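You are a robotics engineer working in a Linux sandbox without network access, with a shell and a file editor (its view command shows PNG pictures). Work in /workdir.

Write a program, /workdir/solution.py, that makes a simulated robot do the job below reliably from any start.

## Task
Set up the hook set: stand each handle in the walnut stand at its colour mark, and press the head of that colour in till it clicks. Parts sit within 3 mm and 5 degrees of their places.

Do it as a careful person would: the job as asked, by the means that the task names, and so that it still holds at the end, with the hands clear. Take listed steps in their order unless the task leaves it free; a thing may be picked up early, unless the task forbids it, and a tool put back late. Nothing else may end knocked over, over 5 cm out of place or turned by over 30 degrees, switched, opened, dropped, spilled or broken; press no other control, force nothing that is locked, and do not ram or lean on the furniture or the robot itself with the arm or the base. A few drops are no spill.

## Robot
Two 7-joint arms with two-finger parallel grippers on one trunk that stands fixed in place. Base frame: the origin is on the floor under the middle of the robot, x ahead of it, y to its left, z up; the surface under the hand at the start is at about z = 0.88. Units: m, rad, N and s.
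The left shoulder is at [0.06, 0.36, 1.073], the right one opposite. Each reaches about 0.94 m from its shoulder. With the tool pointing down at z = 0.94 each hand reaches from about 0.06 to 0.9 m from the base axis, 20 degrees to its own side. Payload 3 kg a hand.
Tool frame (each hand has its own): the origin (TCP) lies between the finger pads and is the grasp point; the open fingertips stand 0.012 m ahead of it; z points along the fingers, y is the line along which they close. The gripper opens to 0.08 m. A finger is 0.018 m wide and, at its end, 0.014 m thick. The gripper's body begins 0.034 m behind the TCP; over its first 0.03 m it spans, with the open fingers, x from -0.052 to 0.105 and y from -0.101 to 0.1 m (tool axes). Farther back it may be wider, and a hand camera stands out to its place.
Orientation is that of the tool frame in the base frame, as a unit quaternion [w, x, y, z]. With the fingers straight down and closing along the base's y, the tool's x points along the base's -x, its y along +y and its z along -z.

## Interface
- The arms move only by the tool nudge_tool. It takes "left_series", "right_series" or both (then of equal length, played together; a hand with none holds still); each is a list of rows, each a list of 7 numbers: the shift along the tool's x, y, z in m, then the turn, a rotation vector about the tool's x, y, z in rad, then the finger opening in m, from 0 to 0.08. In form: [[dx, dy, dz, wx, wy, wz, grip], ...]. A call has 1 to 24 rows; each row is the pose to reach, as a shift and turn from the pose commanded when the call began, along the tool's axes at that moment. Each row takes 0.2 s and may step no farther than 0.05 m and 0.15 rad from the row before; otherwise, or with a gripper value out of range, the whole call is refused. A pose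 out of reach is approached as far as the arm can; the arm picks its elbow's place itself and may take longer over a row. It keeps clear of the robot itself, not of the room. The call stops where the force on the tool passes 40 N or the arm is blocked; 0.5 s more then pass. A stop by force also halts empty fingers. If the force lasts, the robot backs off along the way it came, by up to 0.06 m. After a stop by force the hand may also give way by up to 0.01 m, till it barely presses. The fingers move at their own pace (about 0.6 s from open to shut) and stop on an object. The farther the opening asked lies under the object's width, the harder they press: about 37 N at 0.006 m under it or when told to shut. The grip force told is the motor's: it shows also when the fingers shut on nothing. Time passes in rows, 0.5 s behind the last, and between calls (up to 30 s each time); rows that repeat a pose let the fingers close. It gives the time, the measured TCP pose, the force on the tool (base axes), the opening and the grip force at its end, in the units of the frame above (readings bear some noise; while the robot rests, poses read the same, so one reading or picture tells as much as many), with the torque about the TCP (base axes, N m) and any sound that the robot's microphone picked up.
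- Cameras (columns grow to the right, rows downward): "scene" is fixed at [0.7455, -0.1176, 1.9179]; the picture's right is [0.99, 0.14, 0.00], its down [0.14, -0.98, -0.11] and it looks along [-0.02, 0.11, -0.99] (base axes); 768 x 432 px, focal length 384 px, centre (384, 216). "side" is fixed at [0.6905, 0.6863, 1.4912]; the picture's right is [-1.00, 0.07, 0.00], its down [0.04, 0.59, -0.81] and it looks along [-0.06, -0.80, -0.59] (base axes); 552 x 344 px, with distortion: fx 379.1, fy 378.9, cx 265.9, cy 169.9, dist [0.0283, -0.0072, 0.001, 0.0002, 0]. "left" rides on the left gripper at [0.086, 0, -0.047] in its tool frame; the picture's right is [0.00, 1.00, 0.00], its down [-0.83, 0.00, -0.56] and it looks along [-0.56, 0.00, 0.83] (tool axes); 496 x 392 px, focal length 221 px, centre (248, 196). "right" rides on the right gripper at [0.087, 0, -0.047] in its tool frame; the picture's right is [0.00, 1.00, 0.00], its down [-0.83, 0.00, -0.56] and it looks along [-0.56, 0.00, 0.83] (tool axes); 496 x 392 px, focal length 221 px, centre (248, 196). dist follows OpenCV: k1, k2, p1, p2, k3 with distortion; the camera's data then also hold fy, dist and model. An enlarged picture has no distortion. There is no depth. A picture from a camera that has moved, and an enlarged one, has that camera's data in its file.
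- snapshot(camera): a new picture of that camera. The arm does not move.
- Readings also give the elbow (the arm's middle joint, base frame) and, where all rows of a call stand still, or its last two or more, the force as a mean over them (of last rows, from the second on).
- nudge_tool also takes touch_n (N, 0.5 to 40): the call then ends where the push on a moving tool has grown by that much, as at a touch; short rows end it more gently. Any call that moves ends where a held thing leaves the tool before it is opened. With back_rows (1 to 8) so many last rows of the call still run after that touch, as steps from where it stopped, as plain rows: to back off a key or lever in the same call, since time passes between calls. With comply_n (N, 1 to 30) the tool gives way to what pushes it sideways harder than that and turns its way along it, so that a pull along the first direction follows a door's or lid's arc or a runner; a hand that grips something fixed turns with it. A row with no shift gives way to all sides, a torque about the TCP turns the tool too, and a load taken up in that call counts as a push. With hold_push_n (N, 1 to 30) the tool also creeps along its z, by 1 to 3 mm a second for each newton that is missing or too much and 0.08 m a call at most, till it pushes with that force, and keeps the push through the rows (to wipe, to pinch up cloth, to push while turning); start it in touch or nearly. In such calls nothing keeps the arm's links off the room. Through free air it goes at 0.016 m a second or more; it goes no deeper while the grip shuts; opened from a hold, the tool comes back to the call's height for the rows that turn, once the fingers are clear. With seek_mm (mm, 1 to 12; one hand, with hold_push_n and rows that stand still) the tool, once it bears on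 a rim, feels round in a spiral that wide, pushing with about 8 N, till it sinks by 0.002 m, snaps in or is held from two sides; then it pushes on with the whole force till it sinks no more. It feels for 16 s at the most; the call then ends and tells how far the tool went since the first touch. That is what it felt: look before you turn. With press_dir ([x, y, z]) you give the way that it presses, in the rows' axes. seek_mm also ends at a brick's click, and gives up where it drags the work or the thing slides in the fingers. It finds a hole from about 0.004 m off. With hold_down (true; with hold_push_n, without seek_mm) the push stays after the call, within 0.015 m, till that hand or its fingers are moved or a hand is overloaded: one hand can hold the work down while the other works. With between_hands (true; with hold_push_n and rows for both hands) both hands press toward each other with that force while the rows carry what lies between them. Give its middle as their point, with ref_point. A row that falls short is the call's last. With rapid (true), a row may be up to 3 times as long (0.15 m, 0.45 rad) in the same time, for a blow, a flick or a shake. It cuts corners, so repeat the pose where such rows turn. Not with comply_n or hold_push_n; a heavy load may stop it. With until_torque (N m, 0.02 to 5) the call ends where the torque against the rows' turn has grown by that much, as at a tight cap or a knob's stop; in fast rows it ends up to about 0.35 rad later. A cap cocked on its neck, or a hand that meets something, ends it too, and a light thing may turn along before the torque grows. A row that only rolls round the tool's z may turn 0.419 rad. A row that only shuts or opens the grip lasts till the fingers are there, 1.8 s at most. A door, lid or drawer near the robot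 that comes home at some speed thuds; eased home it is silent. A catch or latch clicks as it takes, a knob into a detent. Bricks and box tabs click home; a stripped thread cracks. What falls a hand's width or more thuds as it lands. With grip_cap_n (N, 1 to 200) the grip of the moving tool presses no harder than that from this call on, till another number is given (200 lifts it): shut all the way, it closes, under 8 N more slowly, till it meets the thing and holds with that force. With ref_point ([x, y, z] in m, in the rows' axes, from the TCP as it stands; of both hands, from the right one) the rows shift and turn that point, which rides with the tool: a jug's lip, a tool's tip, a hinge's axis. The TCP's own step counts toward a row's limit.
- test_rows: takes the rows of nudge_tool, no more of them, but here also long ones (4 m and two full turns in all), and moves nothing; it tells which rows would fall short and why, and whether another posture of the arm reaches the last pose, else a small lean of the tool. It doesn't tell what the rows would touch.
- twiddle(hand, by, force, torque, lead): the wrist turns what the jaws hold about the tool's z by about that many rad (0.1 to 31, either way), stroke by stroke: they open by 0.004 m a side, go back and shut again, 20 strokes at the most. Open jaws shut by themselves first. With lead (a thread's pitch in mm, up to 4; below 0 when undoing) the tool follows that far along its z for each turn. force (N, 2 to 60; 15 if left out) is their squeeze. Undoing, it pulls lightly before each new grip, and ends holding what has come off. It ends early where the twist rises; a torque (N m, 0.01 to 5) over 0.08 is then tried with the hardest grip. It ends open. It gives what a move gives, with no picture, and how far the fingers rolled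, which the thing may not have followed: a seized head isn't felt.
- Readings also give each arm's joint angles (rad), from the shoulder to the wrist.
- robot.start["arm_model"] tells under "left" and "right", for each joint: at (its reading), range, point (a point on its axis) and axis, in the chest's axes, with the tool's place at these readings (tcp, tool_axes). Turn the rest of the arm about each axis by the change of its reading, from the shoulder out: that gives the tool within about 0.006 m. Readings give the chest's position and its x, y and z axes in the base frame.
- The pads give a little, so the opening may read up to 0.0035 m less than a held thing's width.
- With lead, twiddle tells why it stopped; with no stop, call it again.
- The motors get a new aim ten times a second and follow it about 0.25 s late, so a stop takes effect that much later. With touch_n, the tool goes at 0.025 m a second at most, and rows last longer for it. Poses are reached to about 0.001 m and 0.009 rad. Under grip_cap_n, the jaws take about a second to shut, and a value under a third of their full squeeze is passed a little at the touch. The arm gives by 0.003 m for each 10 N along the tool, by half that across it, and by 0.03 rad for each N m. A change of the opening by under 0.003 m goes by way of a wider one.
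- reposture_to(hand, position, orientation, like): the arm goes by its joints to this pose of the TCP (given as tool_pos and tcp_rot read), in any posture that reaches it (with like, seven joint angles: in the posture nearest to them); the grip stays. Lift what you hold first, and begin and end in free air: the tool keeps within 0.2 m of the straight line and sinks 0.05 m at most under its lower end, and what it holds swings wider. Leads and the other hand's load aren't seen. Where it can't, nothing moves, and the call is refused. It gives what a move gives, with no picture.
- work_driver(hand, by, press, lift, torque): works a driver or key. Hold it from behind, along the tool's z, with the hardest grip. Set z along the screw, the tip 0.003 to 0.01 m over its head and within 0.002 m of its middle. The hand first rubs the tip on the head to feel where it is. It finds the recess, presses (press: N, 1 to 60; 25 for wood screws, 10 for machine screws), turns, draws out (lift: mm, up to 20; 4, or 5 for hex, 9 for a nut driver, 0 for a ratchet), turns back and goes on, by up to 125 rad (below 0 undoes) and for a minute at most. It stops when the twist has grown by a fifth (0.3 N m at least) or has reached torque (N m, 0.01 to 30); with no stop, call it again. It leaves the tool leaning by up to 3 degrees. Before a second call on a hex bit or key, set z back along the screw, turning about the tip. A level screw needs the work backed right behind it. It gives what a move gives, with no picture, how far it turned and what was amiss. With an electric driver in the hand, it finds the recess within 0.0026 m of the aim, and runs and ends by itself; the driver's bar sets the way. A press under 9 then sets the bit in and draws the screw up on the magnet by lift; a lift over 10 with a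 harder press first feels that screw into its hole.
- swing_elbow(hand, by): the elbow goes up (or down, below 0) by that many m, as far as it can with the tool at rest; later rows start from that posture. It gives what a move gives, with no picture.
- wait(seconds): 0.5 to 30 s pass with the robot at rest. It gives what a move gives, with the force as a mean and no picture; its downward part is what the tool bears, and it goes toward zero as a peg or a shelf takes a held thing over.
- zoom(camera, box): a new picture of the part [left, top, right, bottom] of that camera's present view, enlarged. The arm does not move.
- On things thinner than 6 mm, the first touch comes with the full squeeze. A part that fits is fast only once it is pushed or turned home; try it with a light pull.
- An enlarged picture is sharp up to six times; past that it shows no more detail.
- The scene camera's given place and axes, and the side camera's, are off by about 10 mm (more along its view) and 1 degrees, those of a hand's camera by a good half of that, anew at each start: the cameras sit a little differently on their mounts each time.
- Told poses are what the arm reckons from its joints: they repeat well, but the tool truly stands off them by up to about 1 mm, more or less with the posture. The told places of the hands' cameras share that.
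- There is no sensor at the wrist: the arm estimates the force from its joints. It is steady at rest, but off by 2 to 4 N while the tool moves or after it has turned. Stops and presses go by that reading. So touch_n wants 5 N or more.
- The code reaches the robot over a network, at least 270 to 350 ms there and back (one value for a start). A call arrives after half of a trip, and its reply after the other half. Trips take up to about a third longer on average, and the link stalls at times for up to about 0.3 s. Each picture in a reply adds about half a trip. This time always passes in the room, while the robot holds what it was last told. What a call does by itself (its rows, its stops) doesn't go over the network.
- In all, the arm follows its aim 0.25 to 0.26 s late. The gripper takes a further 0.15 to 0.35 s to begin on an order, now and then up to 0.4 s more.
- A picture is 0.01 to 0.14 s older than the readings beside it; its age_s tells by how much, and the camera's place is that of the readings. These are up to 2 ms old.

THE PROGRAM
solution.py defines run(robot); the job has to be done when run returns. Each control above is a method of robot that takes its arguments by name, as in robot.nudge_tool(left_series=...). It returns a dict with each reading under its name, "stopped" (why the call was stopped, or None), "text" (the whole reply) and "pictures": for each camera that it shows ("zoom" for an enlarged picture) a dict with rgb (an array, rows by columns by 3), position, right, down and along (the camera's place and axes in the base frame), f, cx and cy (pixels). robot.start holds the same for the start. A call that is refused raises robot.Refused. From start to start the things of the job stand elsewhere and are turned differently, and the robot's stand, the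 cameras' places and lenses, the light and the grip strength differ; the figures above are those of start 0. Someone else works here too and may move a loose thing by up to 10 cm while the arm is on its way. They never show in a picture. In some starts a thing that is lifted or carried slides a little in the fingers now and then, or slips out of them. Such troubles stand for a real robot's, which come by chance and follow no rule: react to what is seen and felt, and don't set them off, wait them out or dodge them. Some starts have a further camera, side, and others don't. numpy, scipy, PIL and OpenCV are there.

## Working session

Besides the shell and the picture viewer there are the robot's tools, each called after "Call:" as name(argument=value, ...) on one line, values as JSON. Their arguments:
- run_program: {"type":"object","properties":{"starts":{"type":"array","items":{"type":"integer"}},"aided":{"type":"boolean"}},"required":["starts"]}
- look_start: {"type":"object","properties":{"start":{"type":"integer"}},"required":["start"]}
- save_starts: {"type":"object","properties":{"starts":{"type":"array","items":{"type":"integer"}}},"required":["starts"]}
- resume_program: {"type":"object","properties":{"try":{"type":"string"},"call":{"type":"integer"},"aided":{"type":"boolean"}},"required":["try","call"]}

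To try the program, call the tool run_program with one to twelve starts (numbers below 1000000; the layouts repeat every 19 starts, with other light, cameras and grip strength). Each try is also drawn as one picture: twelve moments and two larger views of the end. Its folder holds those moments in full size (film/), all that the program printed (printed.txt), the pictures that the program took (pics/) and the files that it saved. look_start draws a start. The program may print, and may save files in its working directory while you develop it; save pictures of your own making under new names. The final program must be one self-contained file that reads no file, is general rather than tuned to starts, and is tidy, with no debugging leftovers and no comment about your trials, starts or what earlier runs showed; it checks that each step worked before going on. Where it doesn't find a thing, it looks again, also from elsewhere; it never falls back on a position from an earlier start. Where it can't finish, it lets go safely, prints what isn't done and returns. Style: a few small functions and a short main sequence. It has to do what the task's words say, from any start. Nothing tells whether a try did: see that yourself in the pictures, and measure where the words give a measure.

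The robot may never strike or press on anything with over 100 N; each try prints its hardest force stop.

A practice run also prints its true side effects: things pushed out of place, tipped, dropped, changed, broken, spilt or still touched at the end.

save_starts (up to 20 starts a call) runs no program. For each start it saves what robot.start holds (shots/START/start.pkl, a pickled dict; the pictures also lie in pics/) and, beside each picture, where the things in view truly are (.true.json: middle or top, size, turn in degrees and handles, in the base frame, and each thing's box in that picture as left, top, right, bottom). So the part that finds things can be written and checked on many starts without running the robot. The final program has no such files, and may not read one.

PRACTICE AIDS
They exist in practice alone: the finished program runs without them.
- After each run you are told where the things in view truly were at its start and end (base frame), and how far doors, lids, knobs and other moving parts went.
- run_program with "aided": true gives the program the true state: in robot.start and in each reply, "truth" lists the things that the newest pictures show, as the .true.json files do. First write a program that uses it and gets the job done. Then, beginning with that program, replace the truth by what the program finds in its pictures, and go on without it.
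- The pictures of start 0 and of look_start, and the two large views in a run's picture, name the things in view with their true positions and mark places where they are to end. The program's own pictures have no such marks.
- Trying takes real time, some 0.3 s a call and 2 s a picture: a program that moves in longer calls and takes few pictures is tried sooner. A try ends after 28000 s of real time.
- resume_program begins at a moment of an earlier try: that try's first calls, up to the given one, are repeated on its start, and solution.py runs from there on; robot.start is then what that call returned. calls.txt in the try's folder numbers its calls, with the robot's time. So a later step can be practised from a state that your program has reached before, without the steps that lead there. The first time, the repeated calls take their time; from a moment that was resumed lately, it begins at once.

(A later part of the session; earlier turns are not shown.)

Call:
run_program(starts=[6,7,10], aided=true)

```text
start 6: the program ran to its end; ended at 714 s after 378 calls; force stops 0; side effects: none; picture: runs/012_start6/film.png
truly, at the start (base frame, m): walnut hook stand middle [0.904, 0.017, 0.902], turned 100.0 degrees; hook handle middle [0.766, 0.244, 0.932], turned -95.0 degrees; hook handle middle [0.716, 0.224, 0.932], turned -95.0 degrees; hook handle middle [0.758, 0.148, 0.932], turned -95.0 degrees; hook handle middle [0.708, 0.128, 0.932], turned -95.0 degrees; hook handle middle [0.72, 0.272, 0.932], turned -95.0 degrees; hook handle middle [0.762, 0.196, 0.932], turned -95.0 degrees; hook handle middle [0.712, 0.176, 0.932], turned -95.0 degrees; hook head middle [0.675, -0.356, 0.933], turned -105.0 degrees; hook head middle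 [0.728, -0.345, 0.933], turned -105.0 degrees; hook head middle [0.7, -0.263, 0.933], turned -105.0 degrees; hook head middle [0.74, -0.299, 0.933], turned -105.0 degrees; hook head middle [0.716, -0.392, 0.933], turned -105.0 degrees; hook head middle [0.663, -0.403, 0.933], turned -105.0 degrees; hook head middle [0.688, -0.31, 0.933], turned -105.0 degrees; head block middle [0.705, -0.339, 0.892], turned -105.0 degrees
truly, at the end (base frame, m): walnut hook stand middle [0.898, -0.011, 0.902], turned 90.0 degrees; hook handle middle [0.885, -0.143, 0.938], turned -119.0 degrees; hook handle middle [0.885, -0.1, 0.938], turned -107.0 degrees; hook handle middle [0.884, -0.056, 0.938], turned -98.0 degrees; hook handle middle [0.884, -0.011, 0.938], turned -104.0 degrees; hook handle middle [0.883, 0.032, 0.938], turned -108.0 degrees; hook handle middle [0.882, 0.076, 0.938], turned -105.0 degrees; hook handle middle [0.882, 0.121, 0.938], turned -81.0 degrees; hook head middle [0.885, -0.143, 1.013], turned -112.0 degrees; hook head middle [0.885, -0.1, 1.013], turned -108.0 degrees; hook head middle [0.884, -0.056, 1.013], turned -115.0 degrees; hook head middle [0.884, -0.012, 1.013], turned -108.0 degrees; hook head middle [0.883, 0.032, 1.013], turned -96.0 degrees; hook head middle [0.882, 0.076, 1.013], turned -94.0 degrees; hook head middle [0.883, 0.12, 1.014], turned -72.0 degrees; head block middle [0.705, -0.339, 0.892], turned -105.0 degrees

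start 7: the program ran to its end; ended at 597 s after 303 calls; force stops 0; side effects: none; picture: runs/012_start7/film.png
truly, at the start (base frame, m): walnut hook stand middle [0.839, 0.064, 0.902], turned 82.0 degrees; hook handle middle [0.812, 0.395, 0.932], turned -110.0 degrees; hook handle middle [0.759, 0.388, 0.932], turned -110.0 degrees; hook handle middle [0.78, 0.304, 0.932], turned -110.0 degrees; hook handle middle [0.726, 0.298, 0.932], turned -110.0 degrees; hook handle middle [0.775, 0.434, 0.932], turned -110.0 degrees; hook handle middle [0.796, 0.35, 0.932], turned -110.0 degrees; hook handle middle [0.743, 0.343, 0.932], turned -110.0 degrees; hook head middle [0.712, -0.259, 0.933], turned -53.0 degrees; hook head middle [0.736, -0.211, 0.933], turned -53.0 degrees; hook head middle [0.655, -0.182, 0.933], turned -53.0 degrees; hook head middle [0.707, -0.173, 0.933], turned -53.0 degrees; hook head middle [0.765, -0.249, 0.933], turned -53.0 degrees; hook head middle [0.741, -0.297, 0.933], turned -53.0 degrees; hook head middle [0.683, -0.221, 0.933], turned -53.0 degrees; head block middle [0.717, -0.225, 0.892], turned -53.0 degrees
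truly, at the end (base frame, m): walnut hook stand middle [0.814, 0.062, 0.902], turned 80.0 degrees; hook handle middle [0.777, -0.066, 0.938], turned -145.0 degrees; hook handle middle [0.785, -0.023, 0.938], turned -143.0 degrees; hook handle middle [0.792, 0.021, 0.938], turned -135.0 degrees; hook handle middle [0.801, 0.064, 0.938], turned -127.0 degrees; hook handle middle [0.808, 0.107, 0.938], turned -151.0 degrees; hook handle middle [0.815, 0.151, 0.938], turned -126.0 degrees; hook handle middle [0.824, 0.194, 0.938], turned -100.0 degrees; hook head middle [0.777, -0.066, 1.014], turned -61.0 degrees; hook head middle [0.785, -0.023, 1.013], turned -62.0 degrees; hook head middle [0.793, 0.021, 1.014], turned -63.0 degrees; hook head middle [0.708, -0.173, 0.933], turned -59.0 degrees; hook head middle [0.808, 0.107, 1.013], turned -48.0 degrees; hook head middle [0.816, 0.151, 1.014], turned -40.0 degrees; hook head middle [0.824, 0.194, 1.014], turned -25.0 degrees; handle block middle [0.773, 0.358, 0.895], turned -110.0 degrees

start 10: the program ran to its end; ended at 693 s after 344 calls; force stops 0; side effects: none; picture: runs/012_start10/film.png
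truly, at the start (base frame, m): walnut hook stand middle [0.879, -0.025, 0.902], turned -91.0 degrees; hook handle middle [0.734, 0.354, 0.932], turned -109.0 degrees; hook handle middle [0.68, 0.346, 0.932], turned -109.0 degrees; hook handle middle [0.702, 0.263, 0.932], turned -109.0 degrees; hook handle middle [0.649, 0.256, 0.932], turned -109.0 degrees; hook handle middle [0.696, 0.392, 0.932], turned -109.0 degrees; hook handle middle [0.718, 0.308, 0.932], turned -109.0 degrees; hook handle middle [0.665, 0.301, 0.932], turned -109.0 degrees; hook head middle [0.705, -0.29, 0.933], turned -101.0 degrees; hook head middle [0.757, -0.276, 0.933], turned -101.0 degrees; hook head middle [0.723, -0.196, 0.933], turned -101.0 degrees; hook head middle [0.766, -0.229, 0.933], turned -101.0 degrees; hook head middle [0.747, -0.323, 0.933], turned -101.0 degrees; hook head middle [0.696, -0.337, 0.933], turned -101.0 degrees; hook head middle [0.714, -0.243, 0.933], turned -101.0 degrees; handle block middle [0.695, 0.316, 0.895], turned -109.0 degrees
truly, at the end (base frame, m): walnut hook stand middle [0.858, -0.024, 0.902], turned -91.0 degrees; hook handle middle [0.874, 0.108, 0.938], turned -131.0 degrees; hook handle middle [0.874, 0.064, 0.938], turned -146.0 degrees; hook handle middle [0.873, 0.02, 0.938], turned -141.0 degrees; hook handle middle [0.872, -0.024, 0.938], turned -142.0 degrees; hook handle middle [0.872, -0.067, 0.938], turned -136.0 degrees; hook handle middle [0.871, -0.111, 0.938], turned -138.0 degrees; hook handle middle [0.87, -0.156, 0.938], turned -149.0 degrees; hook head middle [0.875, 0.108, 1.014], turned -61.0 degrees; hook head middle [0.874, 0.064, 1.013], turned -83.0 degrees; hook head middle [0.873, 0.02, 1.014], turned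 -91.0 degrees; hook head middle [0.872, -0.024, 1.014], turned -87.0 degrees; hook head middle [0.872, -0.067, 1.013], turned -88.0 degrees; hook head middle [0.871, -0.111, 1.014], turned -91.0 degrees; hook head middle [0.87, -0.156, 1.014], turned -108.0 degrees; handle block middle [0.695, 0.316, 0.895], turned -109.0 degrees
```

```bash
cd /workdir && ls runs | tail -8 && grep -v '^ *$' runs/012_start7/printed.txt | cut -c1-200 | tail -80
```

```text
011_start4
011_start5
011_start6
011_start7
011_start8
012_start10
012_start6
012_start7
#68 take yellow handle [0.7797 0.304  0.886 ] [0.6667 0.9583]
#71 gap 0.0143
#75 held yellow handle [ -0.2121   0.3952   0.0066 -27.0372  -0.324 ] [0.7708 1.    ] 0.4008
#79 over [ 0.281  -0.1141  8.161 ]
#80 press 8 0.361 True False
#84 take green handle [0.7264 0.2978 0.886 ] [0.6875 1.    ]
#87 gap 0.0143
#91 held green handle [ 0.2526 -0.0555  0.0066 -3.524  -0.5193] [0.7083 1.    ] 0.5261
#95 over [ 0.0089 -0.0321  8.8058]
#96 press 8 0.3068 True False
#100 take blue handle [0.7754 0.433  0.886 ] [0.5625 1.    ]
#103 gap 0.0142
#107 held blue handle [0.1383 0.1578 0.0111 0.3946 8.5554] [0.5625 0.9792] 0.71
#111 over [ 0.436  -0.3877  8.0198]
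#112 press 8 -0.182 True False
#116 take purple handle [0.796  0.3493 0.886 ] [0.75 1.  ]
#119 gap 0.0142
#123 held purple handle [ -0.2057  -0.1772  -0.0061 -44.1821  -5.072 ] [0.7292 0.9792] -0.5355
#126 over [ 0.5369 -0.1342  7.9704]
#127 press 8 1.4746 True False
#131 take pink handle [0.7426 0.3429 0.886 ] [0.7292 1.    ]
#134 gap 0.0142
#138 held pink handle [-0.1882  0.2016  0.0108 -3.0297 -1.2844] [0.7083 0.9375] 0.5676
#142 over [ 0.5635 -0.0199  8.1267]
#143 press 8 0.3267 True False
#153 gap 0.0142
#155 pull left blue [0.8396 0.0632 1.4213] [-0.078  -0.0453  0.    ] [0.7752 0.0224 1.7319] None
#160 pulled [0.774  0.0216 1.6828] [-0.0012 -0.0008 -0.0491]
#165 take pink head None [0.2708 0.0417]
pink head: it is not where it was seen
#171 take pink head [ 0.684  -0.2206  0.891 ] [0.75   0.2083]
#174 gap 0.0091
#178 held pink head [ 1.3569  0.6537 -0.0037 11.1774 -1.8047] [0.7708 0.3333] 2.0696
#179 socket [-0.1611  0.1721] [0.5 1. ]
#183 over [-0.351   0.2474  7.8959]
#184 press 7 4.7979 True False
#185 press 20 -1.2989 True True
#189 take purple head [ 0.7417 -0.2973  0.891 ] [0.7917 0.3958]
#192 gap 0.0083
#196 held purple head [ 1.0836  1.2799 -0.0036  5.3391 10.7986] [0.8125 0.25  ] 1.2931
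#197 socket [-0.4876  0.0942] [0.9375 1.    ]
#201 over [-0.6484 -0.0848  7.8933]
#202 press 7 4.6966 True False
#203 press 20 -0.6956 True True
#209 take blue head [ 0.7656 -0.2495  0.891 ] [0.6042 0.25  ]
#212 gap 0.0073
#216 held blue head [ 0.6705 -0.0563 -0.0044  3.7155 -7.2462] [0.8333 0.2083] 0.9936
#217 socket [-0.1855 -0.2805] [0.8125 1.    ]
#221 over [-0.7506  0.1573  7.9913]
#222 press 7 4.2915 True False
#223 press 20 -0.1071 True True
#227 take green head [ 0.7078 -0.1726  0.891 ] [0.7917 0.3542]
#230 gap 0.0062
green head: stopped in row 5 (right hand): the held thing left the tool; the commanded pose is now the measured one
#235 take yellow head [ 0.6551 -0.182   0.891 ] [0.8125 0.5208]
#238 gap 0.0054
#242 held yellow head [ 0.5431  0.4344 -0.0055 -0.2139 -4.0393] [0.875  0.3125] 0.7204
#243 socket [-0.3213  0.1691] [0.625 1.   ]
#247 over [0.5438 0.3182 8.7912]
#248 press 7 4.6912 True False
#249 press 20 -2.8958 True True
#253 take orange head [ 0.7372 -0.2111  0.891 ] [0.8958 0.5625]
#256 gap 0.0044
#260 held orange head [ 0.2999  0.5265 -0.0075 -3.3374 -4.3896] [0.8542 0.3125] -1.1396
#261 socket [0.2397 0.2625] [0.6458 1.    ]
#265 over [-0.4051 -0.4265  7.4943]
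#266 press 7 5.0943 True False
#267 press 20 -0.1005 True True
#271 take red head [ 0.7127 -0.2592  0.891 ] [0.8958 0.5208]
#274 gap 0.0034
#278 held red head [ 0.2342 -0.2647 -0.0068 -1.7351 -6.9653] [0.8542 0.2917] 0.31
#279 socket [0.5564 0.3056] [0.625 1.   ]
#283 over [ 1.1535 -0.0501  7.8065]
#284 press 7 4.5102 True False
#285 press 20 -0.8755 True True
#295 gap 0.0146
#297 pull left pink [0.7739 0.0214 1.6836] [0.0787 0.0458 0.    ] [0.8154 0.0643 1.4014] None
#302 pulled [0.815  0.0612 1.3933] [-0.0004 -0.0031 -0.0081]
not done: ['green head']
cpu 23.497035703
```

```bash
cd /workdir && cat src/10_vision.py
```

```text
"""Set up the hook set: seven handles into the walnut stand, then a head into each handle."""
import re
from collections import Counter
from functools import cache, cached_property, partial
from itertools import chain, combinations

import cv2
import numpy as np
from scipy.optimize import least_squares
from scipy.spatial.transform import Rotation

UP = np.array([0.0, 0.0, 1.0])
TABLE_Z = 0.88

# Colours in the order of the stand's marks: hue range, saturation range, typical tint.
COLOURS = {
    "red": ((350, 374), (0.53, 1.0), (1.00, 0.29, 0.28)),
    "orange": ((16, 32), (0.58, 1.0), (1.00, 0.52, 0.22)),
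    "yellow": ((38, 62), (0.53, 1.0), (1.00, 0.82, 0.21)),
    "green": ((70, 150), (0.30, 1.0), (0.52, 1.00, 0.48)),
    "blue": ((195, 245), (0.20, 1.0), (0.30, 0.53, 1.00)),
    "purple": ((250, 316), (0.20, 1.0), (0.76, 0.50, 1.00)),
    "pink": ((316, 366), (0.25, 0.53), (1.00, 0.57, 0.71)),
}

STAND_SIZE = np.array([0.33, 0.09])
STAND_TOP = TABLE_Z + 0.044
HANDLE_TOP = TABLE_Z + 0.104
HOOK_TOP = TABLE_Z + 0.176
HOLES = {c: np.array([0.044 * (i - 3), 0.014]) for i, c in enumerate(COLOURS)}
HOLE_RADIUS = 0.0089
MARK_OFFSET = np.array([0.0, -0.0299])
MARK_SIZE = np.array([0.0352, 0.0176])
CORNERS = np.array([[-0.5, -0.5], [0.5, -0.5], [0.5, 0.5], [-0.5, 0.5]])
PEG = 0.013
CELL = 0.002


# ---------------------------------------------------------------- shapes

def unit(v):
    return v / np.linalg.norm(v)


def level(angle):
    """The horizontal direction at that angle from the base's x."""
    return np.array([np.cos(angle), np.sin(angle), 0.0])


def turn_onto(a, b):
    """The smallest rotation that takes the direction a to the direction b."""
    return Rotation.align_vectors([b], [a])[0].as_matrix()


def lathe(*profile):
    """Points of a body turned about z, from (height, radius) pairs."""
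    a = np.linspace(0, 2 * np.pi, 40, endpoint=False)
    return np.vstack([np.c_[r * np.cos(a), r * np.sin(a), np.full(40, h)] for h, r in profile])


def grid(middle, span, z):
    """Places at the height z, CELL apart, within span of a middle in x and y."""
    xs, ys = (np.arange(-s, s, CELL) + c for c, s in zip(middle, np.broadcast_to(span, 2)))
    return np.stack(np.meshgrid(xs, ys, [z], indexing="ij"), -1)[:, :, 0]


def on_stand(stand, points, z=STAND_TOP):
    """Base-frame places of points given in the plan of a stand at (x, y, yaw)."""
    (x, y, yaw), (u, v) = np.moveaxis(stand, -1, 0), np.moveaxis(points, -1, 0)
    cos, sin = np.cos(yaw), np.sin(yaw)
    return np.stack(np.broadcast_arrays(x + u * cos - v * sin, y + u * sin + v * cos, z), -1)


def stand_shapes(stand, z=STAND_TOP):
    """The marks and holes of the stand, as (convex point cloud, colour) pairs."""
    rim = lathe((0, HOLE_RADIUS))[:, :2]
    marks = [(on_stand(stand, h + MARK_OFFSET + CORNERS * MARK_SIZE, z), c) for c, h in HOLES.items()]
    return marks + [(on_stand(stand, h + rim, z - 0.001), "dark") for h in HOLES.values()]


class Part:
    """A handle or a head. Heights count along its axis from its foot."""

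    def __init__(self, kind, colour):
        self.kind, self.colour, self.index = kind, colour, list(COLOURS).index(colour)
        if kind == "handle":
            self.length, self.width, self.grip_at = 0.092, 0.0146, 0.084
            self.stored_z, self.seated_z, self.mouth_z = TABLE_Z + 0.006, TABLE_Z + 0.012, STAND_TOP
            self.sections = [(0.028, 0.0085), (0.06, 0.0085), (0.08, 0.0073), (0.092, 0.0073)]
            self.bodies = [(lathe((0, 0.007), (0.0015, 0.0085), (0.055, 0.0085), (0.092, 0.0074)), colour),
                           (lathe((0.0917, 0.0031)), "dark")]
        else:
            d = 0.004 + 0.001 * self.index
            self.length, self.width, self.grip_at = 0.085, d, 0.075
            self.stored_z, self.seated_z, self.mouth_z = TABLE_Z + 0.011, HANDLE_TOP - PEG, HANDLE_TOP
            self.sections = [(PEG, 0.0075), (0.022, 0.0075), (0.04, d / 2), (0.085 - 1.2 * d, d / 2)]
            self.bodies = [(lathe((PEG, 0.0075), (0.025, 0.0075), (0.029, d / 2 + 0.0005)), colour),
                           (lathe((0.029, d / 2), (0.085 - 1.05 * d, d / 2), (0.085 - 0.4 * d, 0.38 * d),
                                  (0.085, 0.16 * d)), colour)]

    def __str__(self):
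        return f"{self.colour} {self.kind}"

    def shapes(self, foot, axis=UP, sunk=0.0):
        """What shows of the part when it is sunk that deep in a hole, as (convex point cloud, colour) pairs."""
        turn = turn_onto(UP, axis)
        return [(foot + np.maximum(cloud, [-1, -1, sunk]) @ turn.T, colour) for cloud, colour in self.bodies]


# ---------------------------------------------------------------- seeing

def white_of(rgb):
    """The colour cast of a camera, from the bright and pale part of its picture."""
    rgb = rgb.reshape(-1, 3).astype(np.float32)
    top = rgb.max(1)
    white = np.median(rgb[(rgb.min(1) > 0.7 * top) & (top >= np.percentile(top, 50)) & (top < 250)], 0)
    return white / white.mean()


def sample(image, uv):
    uv = np.clip(uv, -1e4, 1e4).astype(np.float32)
    return cv2.remap(image, uv[..., 0], uv[..., 1], cv2.INTER_LINEAR)


class View:
    """A picture and the place of its camera, corrected by how that sits on its mount."""

    def __init__(self, picture, white, mount):
        self.rgb = cv2.GaussianBlur(picture["rgb"].astype(np.float32) / white, (0, 0), 0.7)
        self.f, self.centre = picture["f"], np.array([picture["cx"], picture["cy"]]) - 0.5
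        axes = np.column_stack([picture["right"], picture["down"], picture["along"]])
        self.told = np.array(picture["position"]), Rotation.from_matrix(axes).as_matrix()
        self.remount(mount)

    def remount(self, mount):
        self.eye = self.told[0] + self.told[1] @ mount[:3]
        self.axes = self.told[1] @ Rotation.from_rotvec(mount[3:]).as_matrix()

    def project(self, points):
        p = (points - self.eye) @ self.axes
        return self.centre + self.f * p[..., :2] / np.maximum(p[..., 2:], 1e-3)

    def ground(self, uv, z):
        """Where the rays through these pixels meet the level z."""
        rays = (uv - self.centre) / self.f @ self.axes[:, :2].T + self.axes[:, 2]
        return self.eye + rays * (z - self.eye[2]) / np.minimum(rays[..., 2:], -1e-3)

    def shows(self, uv, margin=0):
        return np.all((uv >= margin) & (uv <= np.array(self.rgb.shape[1::-1]) - 1 - margin), -1)

    @cached_property
    def hsv(self):
        return cv2.cvtColor(self.rgb, cv2.COLOR_RGB2HSV)

    def mask(self, hues, saturations, *_):
        h, s, v = np.moveaxis(self.hsv, 2, 0)
        within = ((h - hues[0]) % 360 <= hues[1] - hues[0]) & (s >= saturations[0]) & (s <= saturations[1])
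        return (within & (v > 30)).astype(np.float32)

    @cached_property
    def coloured(self):
        return np.max([self.mask(*ranges) for ranges in COLOURS.values()], 0)


def outline(view, cloud, count=48):
    """Evenly spaced points on a convex cloud's outline, as weights of its points, and their normals."""
    uv = view.project(cloud)
    hull = cv2.convexHull(uv.astype(np.float32), returnPoints=False)[:, 0]
    after = np.roll(hull, -1)
    sides = uv[after] - uv[hull]
    lengths = np.linalg.norm(sides, axis=1) + 1e-9
    ends = np.cumsum(lengths)
    at = (np.arange(count) + 0.5) / count * ends[-1]
    i = np.searchsorted(ends, at)
    weights = np.zeros((count, len(cloud)))
    weights[np.arange(count), hull[i]] = (ends[i] - at) / lengths[i]
    weights[np.arange(count), after[i]] = 1 - (ends[i] - at) / lengths[i]
    return weights, sides[i, ::-1] * [1, -1] / lengths[i, None]


def contrast(inside, outside, colour):
    """From 0 to 1, how plainly that colour ends between two sets of pixels."""
    if colour == "dark":
        change = 0.8 - (inside.max(-1) + 5) / (outside.max(-1) + 5)
    else:
        within, without = (np.linalg.norm((rgb + 2) / (rgb.max(-1, keepdims=True) + 2) - COLOURS[colour][2], axis=-1)
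                           for rgb in (inside, outside))
        change = (without - within - 0.06) * (within < 0.45)
    return np.clip(change / 0.3, 0, 1)


def find_edges(view, uv, normals, colour, reach):
    """Along each normal, where that colour ends within reach pixels, and whether it clearly does."""
    step = max(0.5, reach / 16)
    lag = int(np.ceil(1.5 / step))
    offsets = step * np.arange(-np.ceil(reach / step) - lag, np.ceil(reach / step) + lag + 1)
    rgb = sample(view.rgb, uv[:, None] + offsets[:, None] * normals[:, None])
    slope = np.linalg.norm(np.gradient(rgb, axis=1), axis=2)[:, lag:-lag] / step
    score = (slope * contrast(rgb[:, :-2 * lag], rgb[:, 2 * lag:], colour))[:, 1:-1]
    score *= (slope[:, 1:-1] >= slope[:, :-2]) & (slope[:, 1:-1] > slope[:, 2:])
    rows, best = np.arange(len(uv)), score.argmax(1) + 1
    a, b, c = (slope[rows, best + k] for k in (-1, 0, 1))
    shift = offsets[best + lag] + step * (c - a) / np.maximum(2 * (2 * b - a - c), 1e-6)
    return uv + shift[:, None] * normals, (score.max(1) > 0.5) & view.shows(uv, offsets[-1])


def plainness(view, shapes, shifts):
    """For each of many small shifts, how plainly the outlines of these shapes show there."""
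    score = 0
    for cloud, colour in shapes:
        weights, normals = outline(view, cloud)
        uv = view.project(weights @ cloud + shifts[:, None])
        across = normals * max(1.5, 0.0007 * view.f / np.linalg.norm(cloud[0] - view.eye))
        score += contrast(sample(view.rgb, uv - across), sample(view.rgb, uv + across), colour).mean(1)
    return score / len(shapes)


def fit(scene, guess, spread, reaches):
    """Fit the numbers of a model to the edges in pictures.

    scene(x) lists (view, convex cloud, colour). Edges are sought within each of the reaches (m) in
    turn, and spread tells how far each number may be from its guess. Gives the numbers and, for each
    shape, the share of its outline that was found.
    """
    x = guess = np.array(guess, float)
    for reach in reaches:
        matches = []
        for view, cloud, colour in scene(x):
            weights, normals = outline(view, cloud)
            pixels = np.clip(reach * view.f / np.linalg.norm(cloud[0] - view.eye), 1.5, 60)
            edges, clear = find_edges(view, view.project(weights @ cloud), normals, colour, pixels)
            matches.append((weights[clear], edges[clear], normals[clear] / (0.25 * pixels)))

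        def misses(y):
            return [np.sum((view.project(weights @ cloud) - edges) * normals, 1)
                    for (view, cloud, _), (weights, edges, normals) in zip(scene(y), matches)]

        def residuals(step):
            return np.concatenate(misses(x + step * spread) + [((x - guess) / spread + step) / 3])

        x = x + least_squares(residuals, np.zeros(len(x)), loss="cauchy", max_nfev=15, ftol=1e-4).x * spread
    return x, np.array([np.sum(abs(m) < 2) / 48 for m in misses(x)])


def find_stand(view):
    """The stand's (x, y, yaw) from its colour marks and holes, or None."""
    marks, masks = [], {c: view.mask(*COLOURS[c]) for c in COLOURS}
    for colour, mask in masks.items():
        _, _, stats, middles = cv2.connectedComponentsWithStats(mask.astype(np.uint8))
        places = view.ground(middles[1:], STAND_TOP)
        areas = stats[1:, 4] * ((places - view.eye) @ view.axes[:, 2] / view.f) ** 2 / MARK_SIZE.prod()
        marks += [(HOLES[colour] + MARK_OFFSET, p) for p in places[(areas > 0.3) & (areas < 1.6)]]
    guesses = []
    for (a, p), (b, q) in combinations(marks, 2):
        if b[0] > a[0] and abs(np.linalg.norm(q - p) - (b[0] - a[0])) < 0.012:
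            yaw = np.arctan2(q[1] - p[1], q[0] - p[0])
            middle = (p + q) / 2 - on_stand(yaw * UP, (a + b) / 2)
            guesses.append(np.append(middle[:2], yaw))
    spots = MARK_OFFSET + np.vstack([CORNERS * 0.7, CORNERS * 0.3]) * MARK_SIZE

    def marks_seen(stand):
        return sum(sample(masks[c], view.project(on_stand(stand, h + spots))[None]).mean() for c, h in HOLES.items())

    guess = max(guesses, key=marks_seen, default=None)
    if guess is None or marks_seen(guess) < 1.7:
        return None
    stand, found = fit(lambda x: [(view, *s) for s in stand_shapes(x)], guess, [0.01, 0.01, 0.1], (0.005, 0.002, 0.001))
    return stand if found.sum() > 2.0 else None


def spot_upright(view, part, z, around, span, allowed=None):
    """The likeliest foot of the part standing at height z within span of a place, or None."""
    feet = grid(around, span, z)
    distance = CELL * np.hypot(*np.mgrid[-8:9, -8:9])
    # Bare metal mirrors the wood, which turns a part's hue toward that of the next colour.
    own = view.mask(*COLOURS[part.colour]) - view.mask(*list(COLOURS.values())[part.index - 1])
    shape = share = 0
    for height, radius in part.sections:
        uv = view.project(feet + height * UP)
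        disc, ring = distance < radius - 0.0005, abs(distance - radius - 0.004) < 0.002
        shape += cv2.filter2D(sample(view.coloured, uv), -1, disc / disc.sum() - 0.8 * ring / ring.sum())
        share += cv2.filter2D(sample(own, uv), -1, disc / disc.sum())
    score = np.maximum(shape, 0) * share / len(part.sections) ** 2
    if allowed:
        score = score * allowed(feet)
    best = np.unravel_index(score.argmax(), score.shape)
    DBG['spot'] = score[best]  # dev
    return feet[best] if score[best] > 0.15 else None


def fit_upright(view, part, guess):
    """The foot of the part standing within a centimetre of a guess, by its outline, or None."""
    sunk = part.sections[0][0]
    shifts = grid([0, 0], 0.02, 0).reshape(-1, 3) / 2
    guess = guess + shifts[plainness(view, part.shapes(guess, UP, sunk), shifts).argmax()]
    xy, found = fit(lambda x: [(view, *s) for s in part.shapes(np.append(x, guess[2]), UP, sunk)],
                    guess[:2], [0.003, 0.003], (0.0015, 0.0007))
    DBG['found'] = found  # dev
    return np.append(xy, guess[2]) if found.mean() > 0.3 else None


def find_upright(view, part, z, around, span, allowed=None):
    """The foot of the part standing at height z within span of a place, or None."""
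    guess = spot_upright(view, part, z, around, span, allowed)
    return None if guess is None else fit_upright(view, part, guess)


def find_held(view, part, foot, axis, pinch, across):
    """The foot and axis of a part that may have slid or swung in the fingers since a guess, or None.

    The fingers pinch it at the place pinch, closing along across.
    """
    axes = np.array([unit(np.cross(across, axis)), across, axis])
    hang = (pinch - foot) @ axis - 0.005
    play = 6 if part.kind == "handle" else 0  # mm ahead or back; a head's outline does not tell this from a slide

    def pose(x):
        swung = unit(axis + x[3:] @ axes[:2])
        return foot + hang * axis + x[:2] @ axes[:2] + (x[2] - hang) * swung, swung

    def scene(x):
        return [(view, *shape) for shape in part.shapes(*pose(x))]

    slides = 0.001 * np.mgrid[-play:play + 1, -1:2, -26:21:1.5].reshape(3, -1).T
    guesses, scores = [], []
    for swing in np.linspace(-0.4, 0.4, 51):
        swung = pose(np.array([0, 0, 0, swing, 0]))
        guesses += [np.c_[slides, np.tile([swing, 0], (len(slides), 1))]]
        scores += [plainness(view, part.shapes(*swung), slides @ [*axes[:2], swung[1]])]
    guesses = np.vstack(guesses)
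    guess = guesses[np.argmax(np.concatenate(scores) - abs(guesses) @ [8, 8, 1, 0.1, 0])]
    slid = fit(scene, guess, [0.00001 + 0.0001 * play, 0.0005, 0.001, 0.03, 0.005], (0.002, 0.001, 0.0005))
    stayed = fit(scene, np.zeros(5), [0.001, 0.0005, 0.00001, 0.03, 0.005], (0.004, 0.002, 0.001, 0.0005))
    DBG['free'] = slid[0]  # dev
    needed = 0.05 if abs(slid[0][2]) > 0.003 else 0.25  # a slide of a few mm hardly shows
    x, found = slid if slid[1].sum() > stayed[1].sum() + needed else stayed
    DBG['held'] = x, found  # dev
    return pose(x) if found.mean() > 0.18 else None


def find_front(view):
    """The x of the table's front edge: the plainest straight step in colour ahead of the robot."""
    places = grid([0.6, view.eye[1] / 2], [0.15, 0.25], TABLE_Z)
    rgb = sample(view.rgb, view.project(places))
    steps = np.percentile(np.linalg.norm(rgb[4:] - rgb[:-4], axis=2), 40, axis=1)
    return places[steps.argmax() + 2, 0, 0]


def find_clutter(view, places, stand):
    """Which places of a grid on the table are taken by something other than the stand."""
    things = view.mask((0, 360), (0.22, 1.0))
    box = np.vstack([on_stand(stand, CORNERS * (STAND_SIZE + 0.008), z) for z in (TABLE_Z, STAND_TOP)]
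                    + [on_stand(stand, HOLES["green"] + CORNERS * [0.29, 0.02], HOOK_TOP)])
    things = cv2.morphologyEx(things, cv2.MORPH_CLOSE, np.ones((9, 9)))
    cv2.fillConvexPoly(things, cv2.convexHull(view.project(box).round().astype(np.int32)), 0)
    taken = np.minimum(*(sample(things, view.project(places + height * UP)) for height in (0, 0.024))) > 0.5
    return cv2.morphologyEx(taken.astype(np.uint8), cv2.MORPH_OPEN, np.ones((7, 7))) > 0
DBG = {}  # dev
```

```bash
cd /workdir && cat src/20_arm.py src/30_bench.py
```

```text
# ---------------------------------------------------------------- the arms

LEAN = np.radians(30)  # of the fingers: the palm then clears the neighbours and the camera looks down
REACH = 0.875  # from the shoulder, in plan, at the height of the parts
POSTURE = [0.0, 0.2, 0.0, 1.8, 0.0, 0.7, -3.1]
MOST_ROWS = 24


class Trouble(Exception):
    """A step has not worked."""


def facing(yaw, lean=LEAN):
    """The tool's axes with the fingers leaning from straight down toward yaw, the camera ahead of them."""
    return Rotation.from_euler("ZY", [yaw, -lean]).as_matrix() @ np.diag([1.0, -1.0, -1.0])


def turn_between(a, b):
    """The rotation vector, in the axes a, that takes them to the axes b."""
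    return Rotation.from_matrix(a.T @ b).as_rotvec()


class Arm:
    """One arm, its camera and what it holds."""

    def __init__(self, robot, hand):
        self.robot, self.hand = robot, hand
        self.side = 1 if hand == "left" else -1
        self.shoulder = np.array([0.06, 0.36 * self.side, 1.073])
        self.parking = np.array([0.66, 0.42 * self.side, 1.22]), facing(0.0)
        self.opening, self.held, self.clicked = 0.08, None, False
        self.white, self.mount, self.frame = None, np.zeros(6), None
        self.read(robot.start)

    def read(self, reply):
        self.pos = np.array(reply[f"{self.hand}_tool_pos"])
        self.axes = Rotation.from_quat(np.roll(reply[f"{self.hand}_tcp_rot"], -1)).as_matrix()
        self.gap = reply[f"{self.hand}_finger_gap"]
        self.stopped = reply.get("stopped")
        self.clicked |= bool(re.search("heard:.*(snap|click)", reply.get("text", "")))

    def distance(self, places):
        return np.linalg.norm((places - self.shoulder)[..., :2], axis=-1)

    def bearing(self, places):
        return np.arctan2(places[..., 1] - self.shoulder[1], places[..., 0] - self.shoulder[0])

    def overreach(self, pos, axes):
        """How far the wrist would be beyond its reach in that pose, in plan."""
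        along = axes[:, 2]
        back = self.shoulder + 0.1 * UP - pos
        wrist = pos - 0.2104 * along + 0.088 * unit(back - (back @ along) * along)
        return self.distance(wrist) - np.sqrt(0.712 ** 2 - (wrist[2] - self.shoulder[2]) ** 2)

    def in_reach(self, pos, axes):
        """That pose, drawn in as far as the arm's reach asks."""
        return pos - max(self.overreach(pos, axes), 0) * level(self.bearing(pos)), axes

    def reposture(self, pos, axes):
        orientation = np.roll(Rotation.from_matrix(axes).as_quat(), 1)
        self.read(self.robot.reposture_to(hand=self.hand, position=pos.tolist(), orientation=orientation.tolist(),
                                          like=POSTURE))

    def move(self, *poses, step=0.045, **options):
        """Go straight from pose to pose and let the arm settle. Tells whether nothing stopped it."""
        path = [(self.pos, self.axes)]
        for pos, axes in poses:
            begin, turned = path[-1]
            turn = turn_between(turned, axes)
            rows = 1 + int(max(np.linalg.norm(pos - begin) / step, np.linalg.norm(turn) / 0.12))
            path += [(begin + k * (pos - begin), turned @ Rotation.from_rotvec(k * turn).as_matrix())
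                     for k in np.minimum(np.arange(1, rows + 3) / rows, 1)]
        for i in range(0, len(path) - 1, MOST_ROWS):
            begin, turned = path[i]
            rows = [np.r_[(pos - begin) @ turned, turn_between(turned, axes), self.opening].tolist()
                    for pos, axes in path[i + 1:i + 1 + MOST_ROWS]]
            self.read(self.robot.nudge_tool(**{f"{self.hand}_series": rows}, **options))
            if self.stopped:
                return False
        return True

    def shift(self, by, **options):
        return self.move((self.pos + by, self.axes), **options)

    def go(self, *poses, **options):
        """A move through free air."""
        if not self.move(*poses, **options):
            raise Trouble(self.stopped)

    def travel(self, pos, axes, height):
        """Go up, over with the TCP at that height at least, and down."""
        over = [(np.append(p[:2], height), a) for p, a in ((self.pos, self.axes), (pos, axes)) if p[2] < height - 0.003]
        self.go(*[self.in_reach(*pose) for pose in over + [(pos, axes)]])

    def grip(self, opening):
        self.opening = opening
        self.shift(np.zeros(3))

    def snapshot(self):
        picture = self.robot.snapshot(camera=self.hand)["pictures"][self.hand]
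        if self.white is None:
            self.white = white_of(picture["rgb"])
        self.frame = View(picture, self.white, self.mount), self.pos, self.axes
        return self.frame[0]

    def zoom(self, points, margin):
        """An enlarged view of these points, with a margin (m) around them."""
        view, pos, axes = self.frame
        view.remount(self.mount)
        around = np.array(points)[:, None] + margin * np.vstack([np.eye(3), -np.eye(3)])
        uv = view.project(pos + (around.reshape(-1, 3) - self.pos) @ self.axes @ axes.T)
        size = np.array(view.rgb.shape[1::-1])
        box = np.r_[np.clip(uv.min(0), 0, size - 40), np.clip(uv.max(0), 40, size)].round().astype(int)
        picture = self.robot.zoom(camera=self.hand, box=box.tolist())["pictures"]["zoom"]
        return View(picture, self.white, self.mount)

    def hold(self, foot, axis):
        """Note where the part in the fingers has its foot and its axis at present."""
        self.held = (foot - self.pos) @ self.axes, axis @ self.axes

    def load(self):
        """The held part's foot and axis in the base frame."""
        return self.pos + self.axes @ self.held[0], self.axes @ self.held[1]

    def standing(self, foot):
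        """The pose in which the held part stands upright on that place."""
        axes = facing(self.bearing(foot))
        axes = turn_onto(axes @ self.held[1], UP) @ axes
        return foot - axes @ self.held[0], axes


# ---------------------------------------------------------------- the bench

TABLE_DEPTH = 0.42
# Poses for seeing the stand from several sides: ahead, outward, height, outward yaw, lean.
VIEWPOINTS = [(-0.02, -0.02, 1.09, -0.5, LEAN), (-0.04, 0.08, 1.10, 0.4, LEAN), (-0.08, -0.10, 1.10, -0.9, LEAN),
              (-0.12, -0.02, 1.09, -0.3, 1.0), (0.02, 0.05, 1.12, -0.3, 0.3), (-0.06, 0.15, 1.24, -0.2, LEAN)]


class Bench:
    """The arms, and what is known of the things before them."""

    def __init__(self, robot):
        self.robot = robot
        self.arms = {"handle": Arm(robot, "left"), "head": Arm(robot, "right")}
        self.parts = {(kind, colour): Part(kind, colour) for kind in self.arms for colour in COLOURS}
        self.stand = self.home = self.front = None
        self.seated, self.seen = set(), {}

    def colours(self, kind, seated):
        return [c for c in COLOURS if (self.parts[kind, c] in self.seated) == seated]

    def mouth(self, part):
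        return on_stand(self.stand, HOLES[part.colour], part.mouth_z)

    def clear_z(self):
        """A height that is above everything on the table."""
        return (HOOK_TOP if self.colours("head", True) else HANDLE_TOP) + 0.028

    def travel(self, arm, pos, axes):
        """Take an arm and its load over everything to a pose, with the other arm out of the way."""
        for other in self.arms.values():
            if other is not arm:
                self.park(other)
        hang = max(arm.pos[2] - arm.load()[0][2], 0.02) if arm.held else 0.02
        arm.travel(pos, axes, self.clear_z() + hang)

    def park(self, arm):
        if np.linalg.norm(arm.pos - arm.parking[0]) > 0.02:
            arm.travel(*arm.parking, self.clear_z() + 0.02)

    def overviews(self, arm):
        """Pictures of the table from one place after another, beginning on the arm's own side."""
        for x, outward, z, yaw in ((0.70, 0.22, 1.22, -0.1), (0.74, 0.36, 1.16, 0.2), (0.68, 0.0, 1.22, -0.4)):
            self.travel(arm, np.array([x, outward * arm.side, z]), facing(yaw * arm.side))
            yield arm.snapshot()

    def see_stand(self, arm, dragged=False):
        """Find the stand anew. Where someone else has moved it, that is its place from now on."""
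        for view in chain([arm.snapshot()], self.overviews(arm)):
            stand = find_stand(view)
            if stand is not None:
                if self.stand is None or not dragged and apart(stand, self.stand) > 0.02:
                    self.home = stand
                    note('home', stand)  # dev
                self.stand = stand
                return view
        raise Trouble("the stand is not to be seen")

    def beside_stand(self, places):
        """Which places are on the table and not under the stand."""
        offsets = places - on_stand(self.stand, np.zeros(2))
        along, across = offsets @ level(self.stand[2]), offsets @ level(self.stand[2] + np.pi / 2)
        return ((abs(along) > STAND_SIZE[0] / 2) | (abs(across) > STAND_SIZE[1] / 2)) & (places[..., 0] > self.front)


def apart(a, b):
    """How far the corners of two stands are from each other at most."""
    return np.linalg.norm(on_stand(a, CORNERS * STAND_SIZE) - on_stand(b, CORNERS * STAND_SIZE), axis=1).max()


def fit_mount(views, mount, stand):
    """How a camera sits on its mount, such that all its views agree on the stand; None if they don't."""
    def scene(x):
        for view in views:
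            view.remount(x[:6])
        shapes = stand_shapes(x[6:9], x[9])
        return [(view, *shape) for view in views for shape in shapes]

    x, found = fit(scene, np.r_[mount, stand, STAND_TOP], [0.005] * 3 + [0.01] * 3 + [0.02, 0.02, 0.1, 0.003],
                   (0.01, 0.005, 0.002, 0.001))
    shares = found.reshape(len(views), -1).mean(1)
    note('mount', x[:6] * 1000, x[6:], shares)  # dev
    return x[:6] if np.sum(shares < 0.3) <= 1 else None


def calibrate(bench, arm):
    """Look at the stand from several sides, to learn the true place of the arm's camera."""
    for _ in range(3):
        bench.travel(arm, np.array([0.70, 0.15 * arm.side, 1.2]), facing(-0.2 * arm.side))
        bench.see_stand(arm)
        middle = on_stand(bench.stand, np.zeros(2), 0.0)
        middle -= level(arm.bearing(middle)) * max(arm.distance(middle) - 0.78, 0)
        views = []
        for ahead, outward, height, yaw, lean in VIEWPOINTS:
            arm.go((middle + [ahead, outward * arm.side, height], facing(yaw * arm.side, lean)))
            views.append(arm.snapshot())
        mount = fit_mount(views, arm.mount, bench.stand)
        if mount is not None:
            arm.mount, bench.stand = mount, None
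            bench.front = find_front(bench.see_stand(arm))
            note('front', bench.front)  # dev
            return
    raise Trouble(f"the {arm.hand} camera's views of the stand do not agree")


def get_ready(bench):
    for arm in bench.arms.values():
        arm.reposture(*arm.parking)
    for kind in ("head", "handle"):
        calibrate(bench, bench.arms[kind])
```

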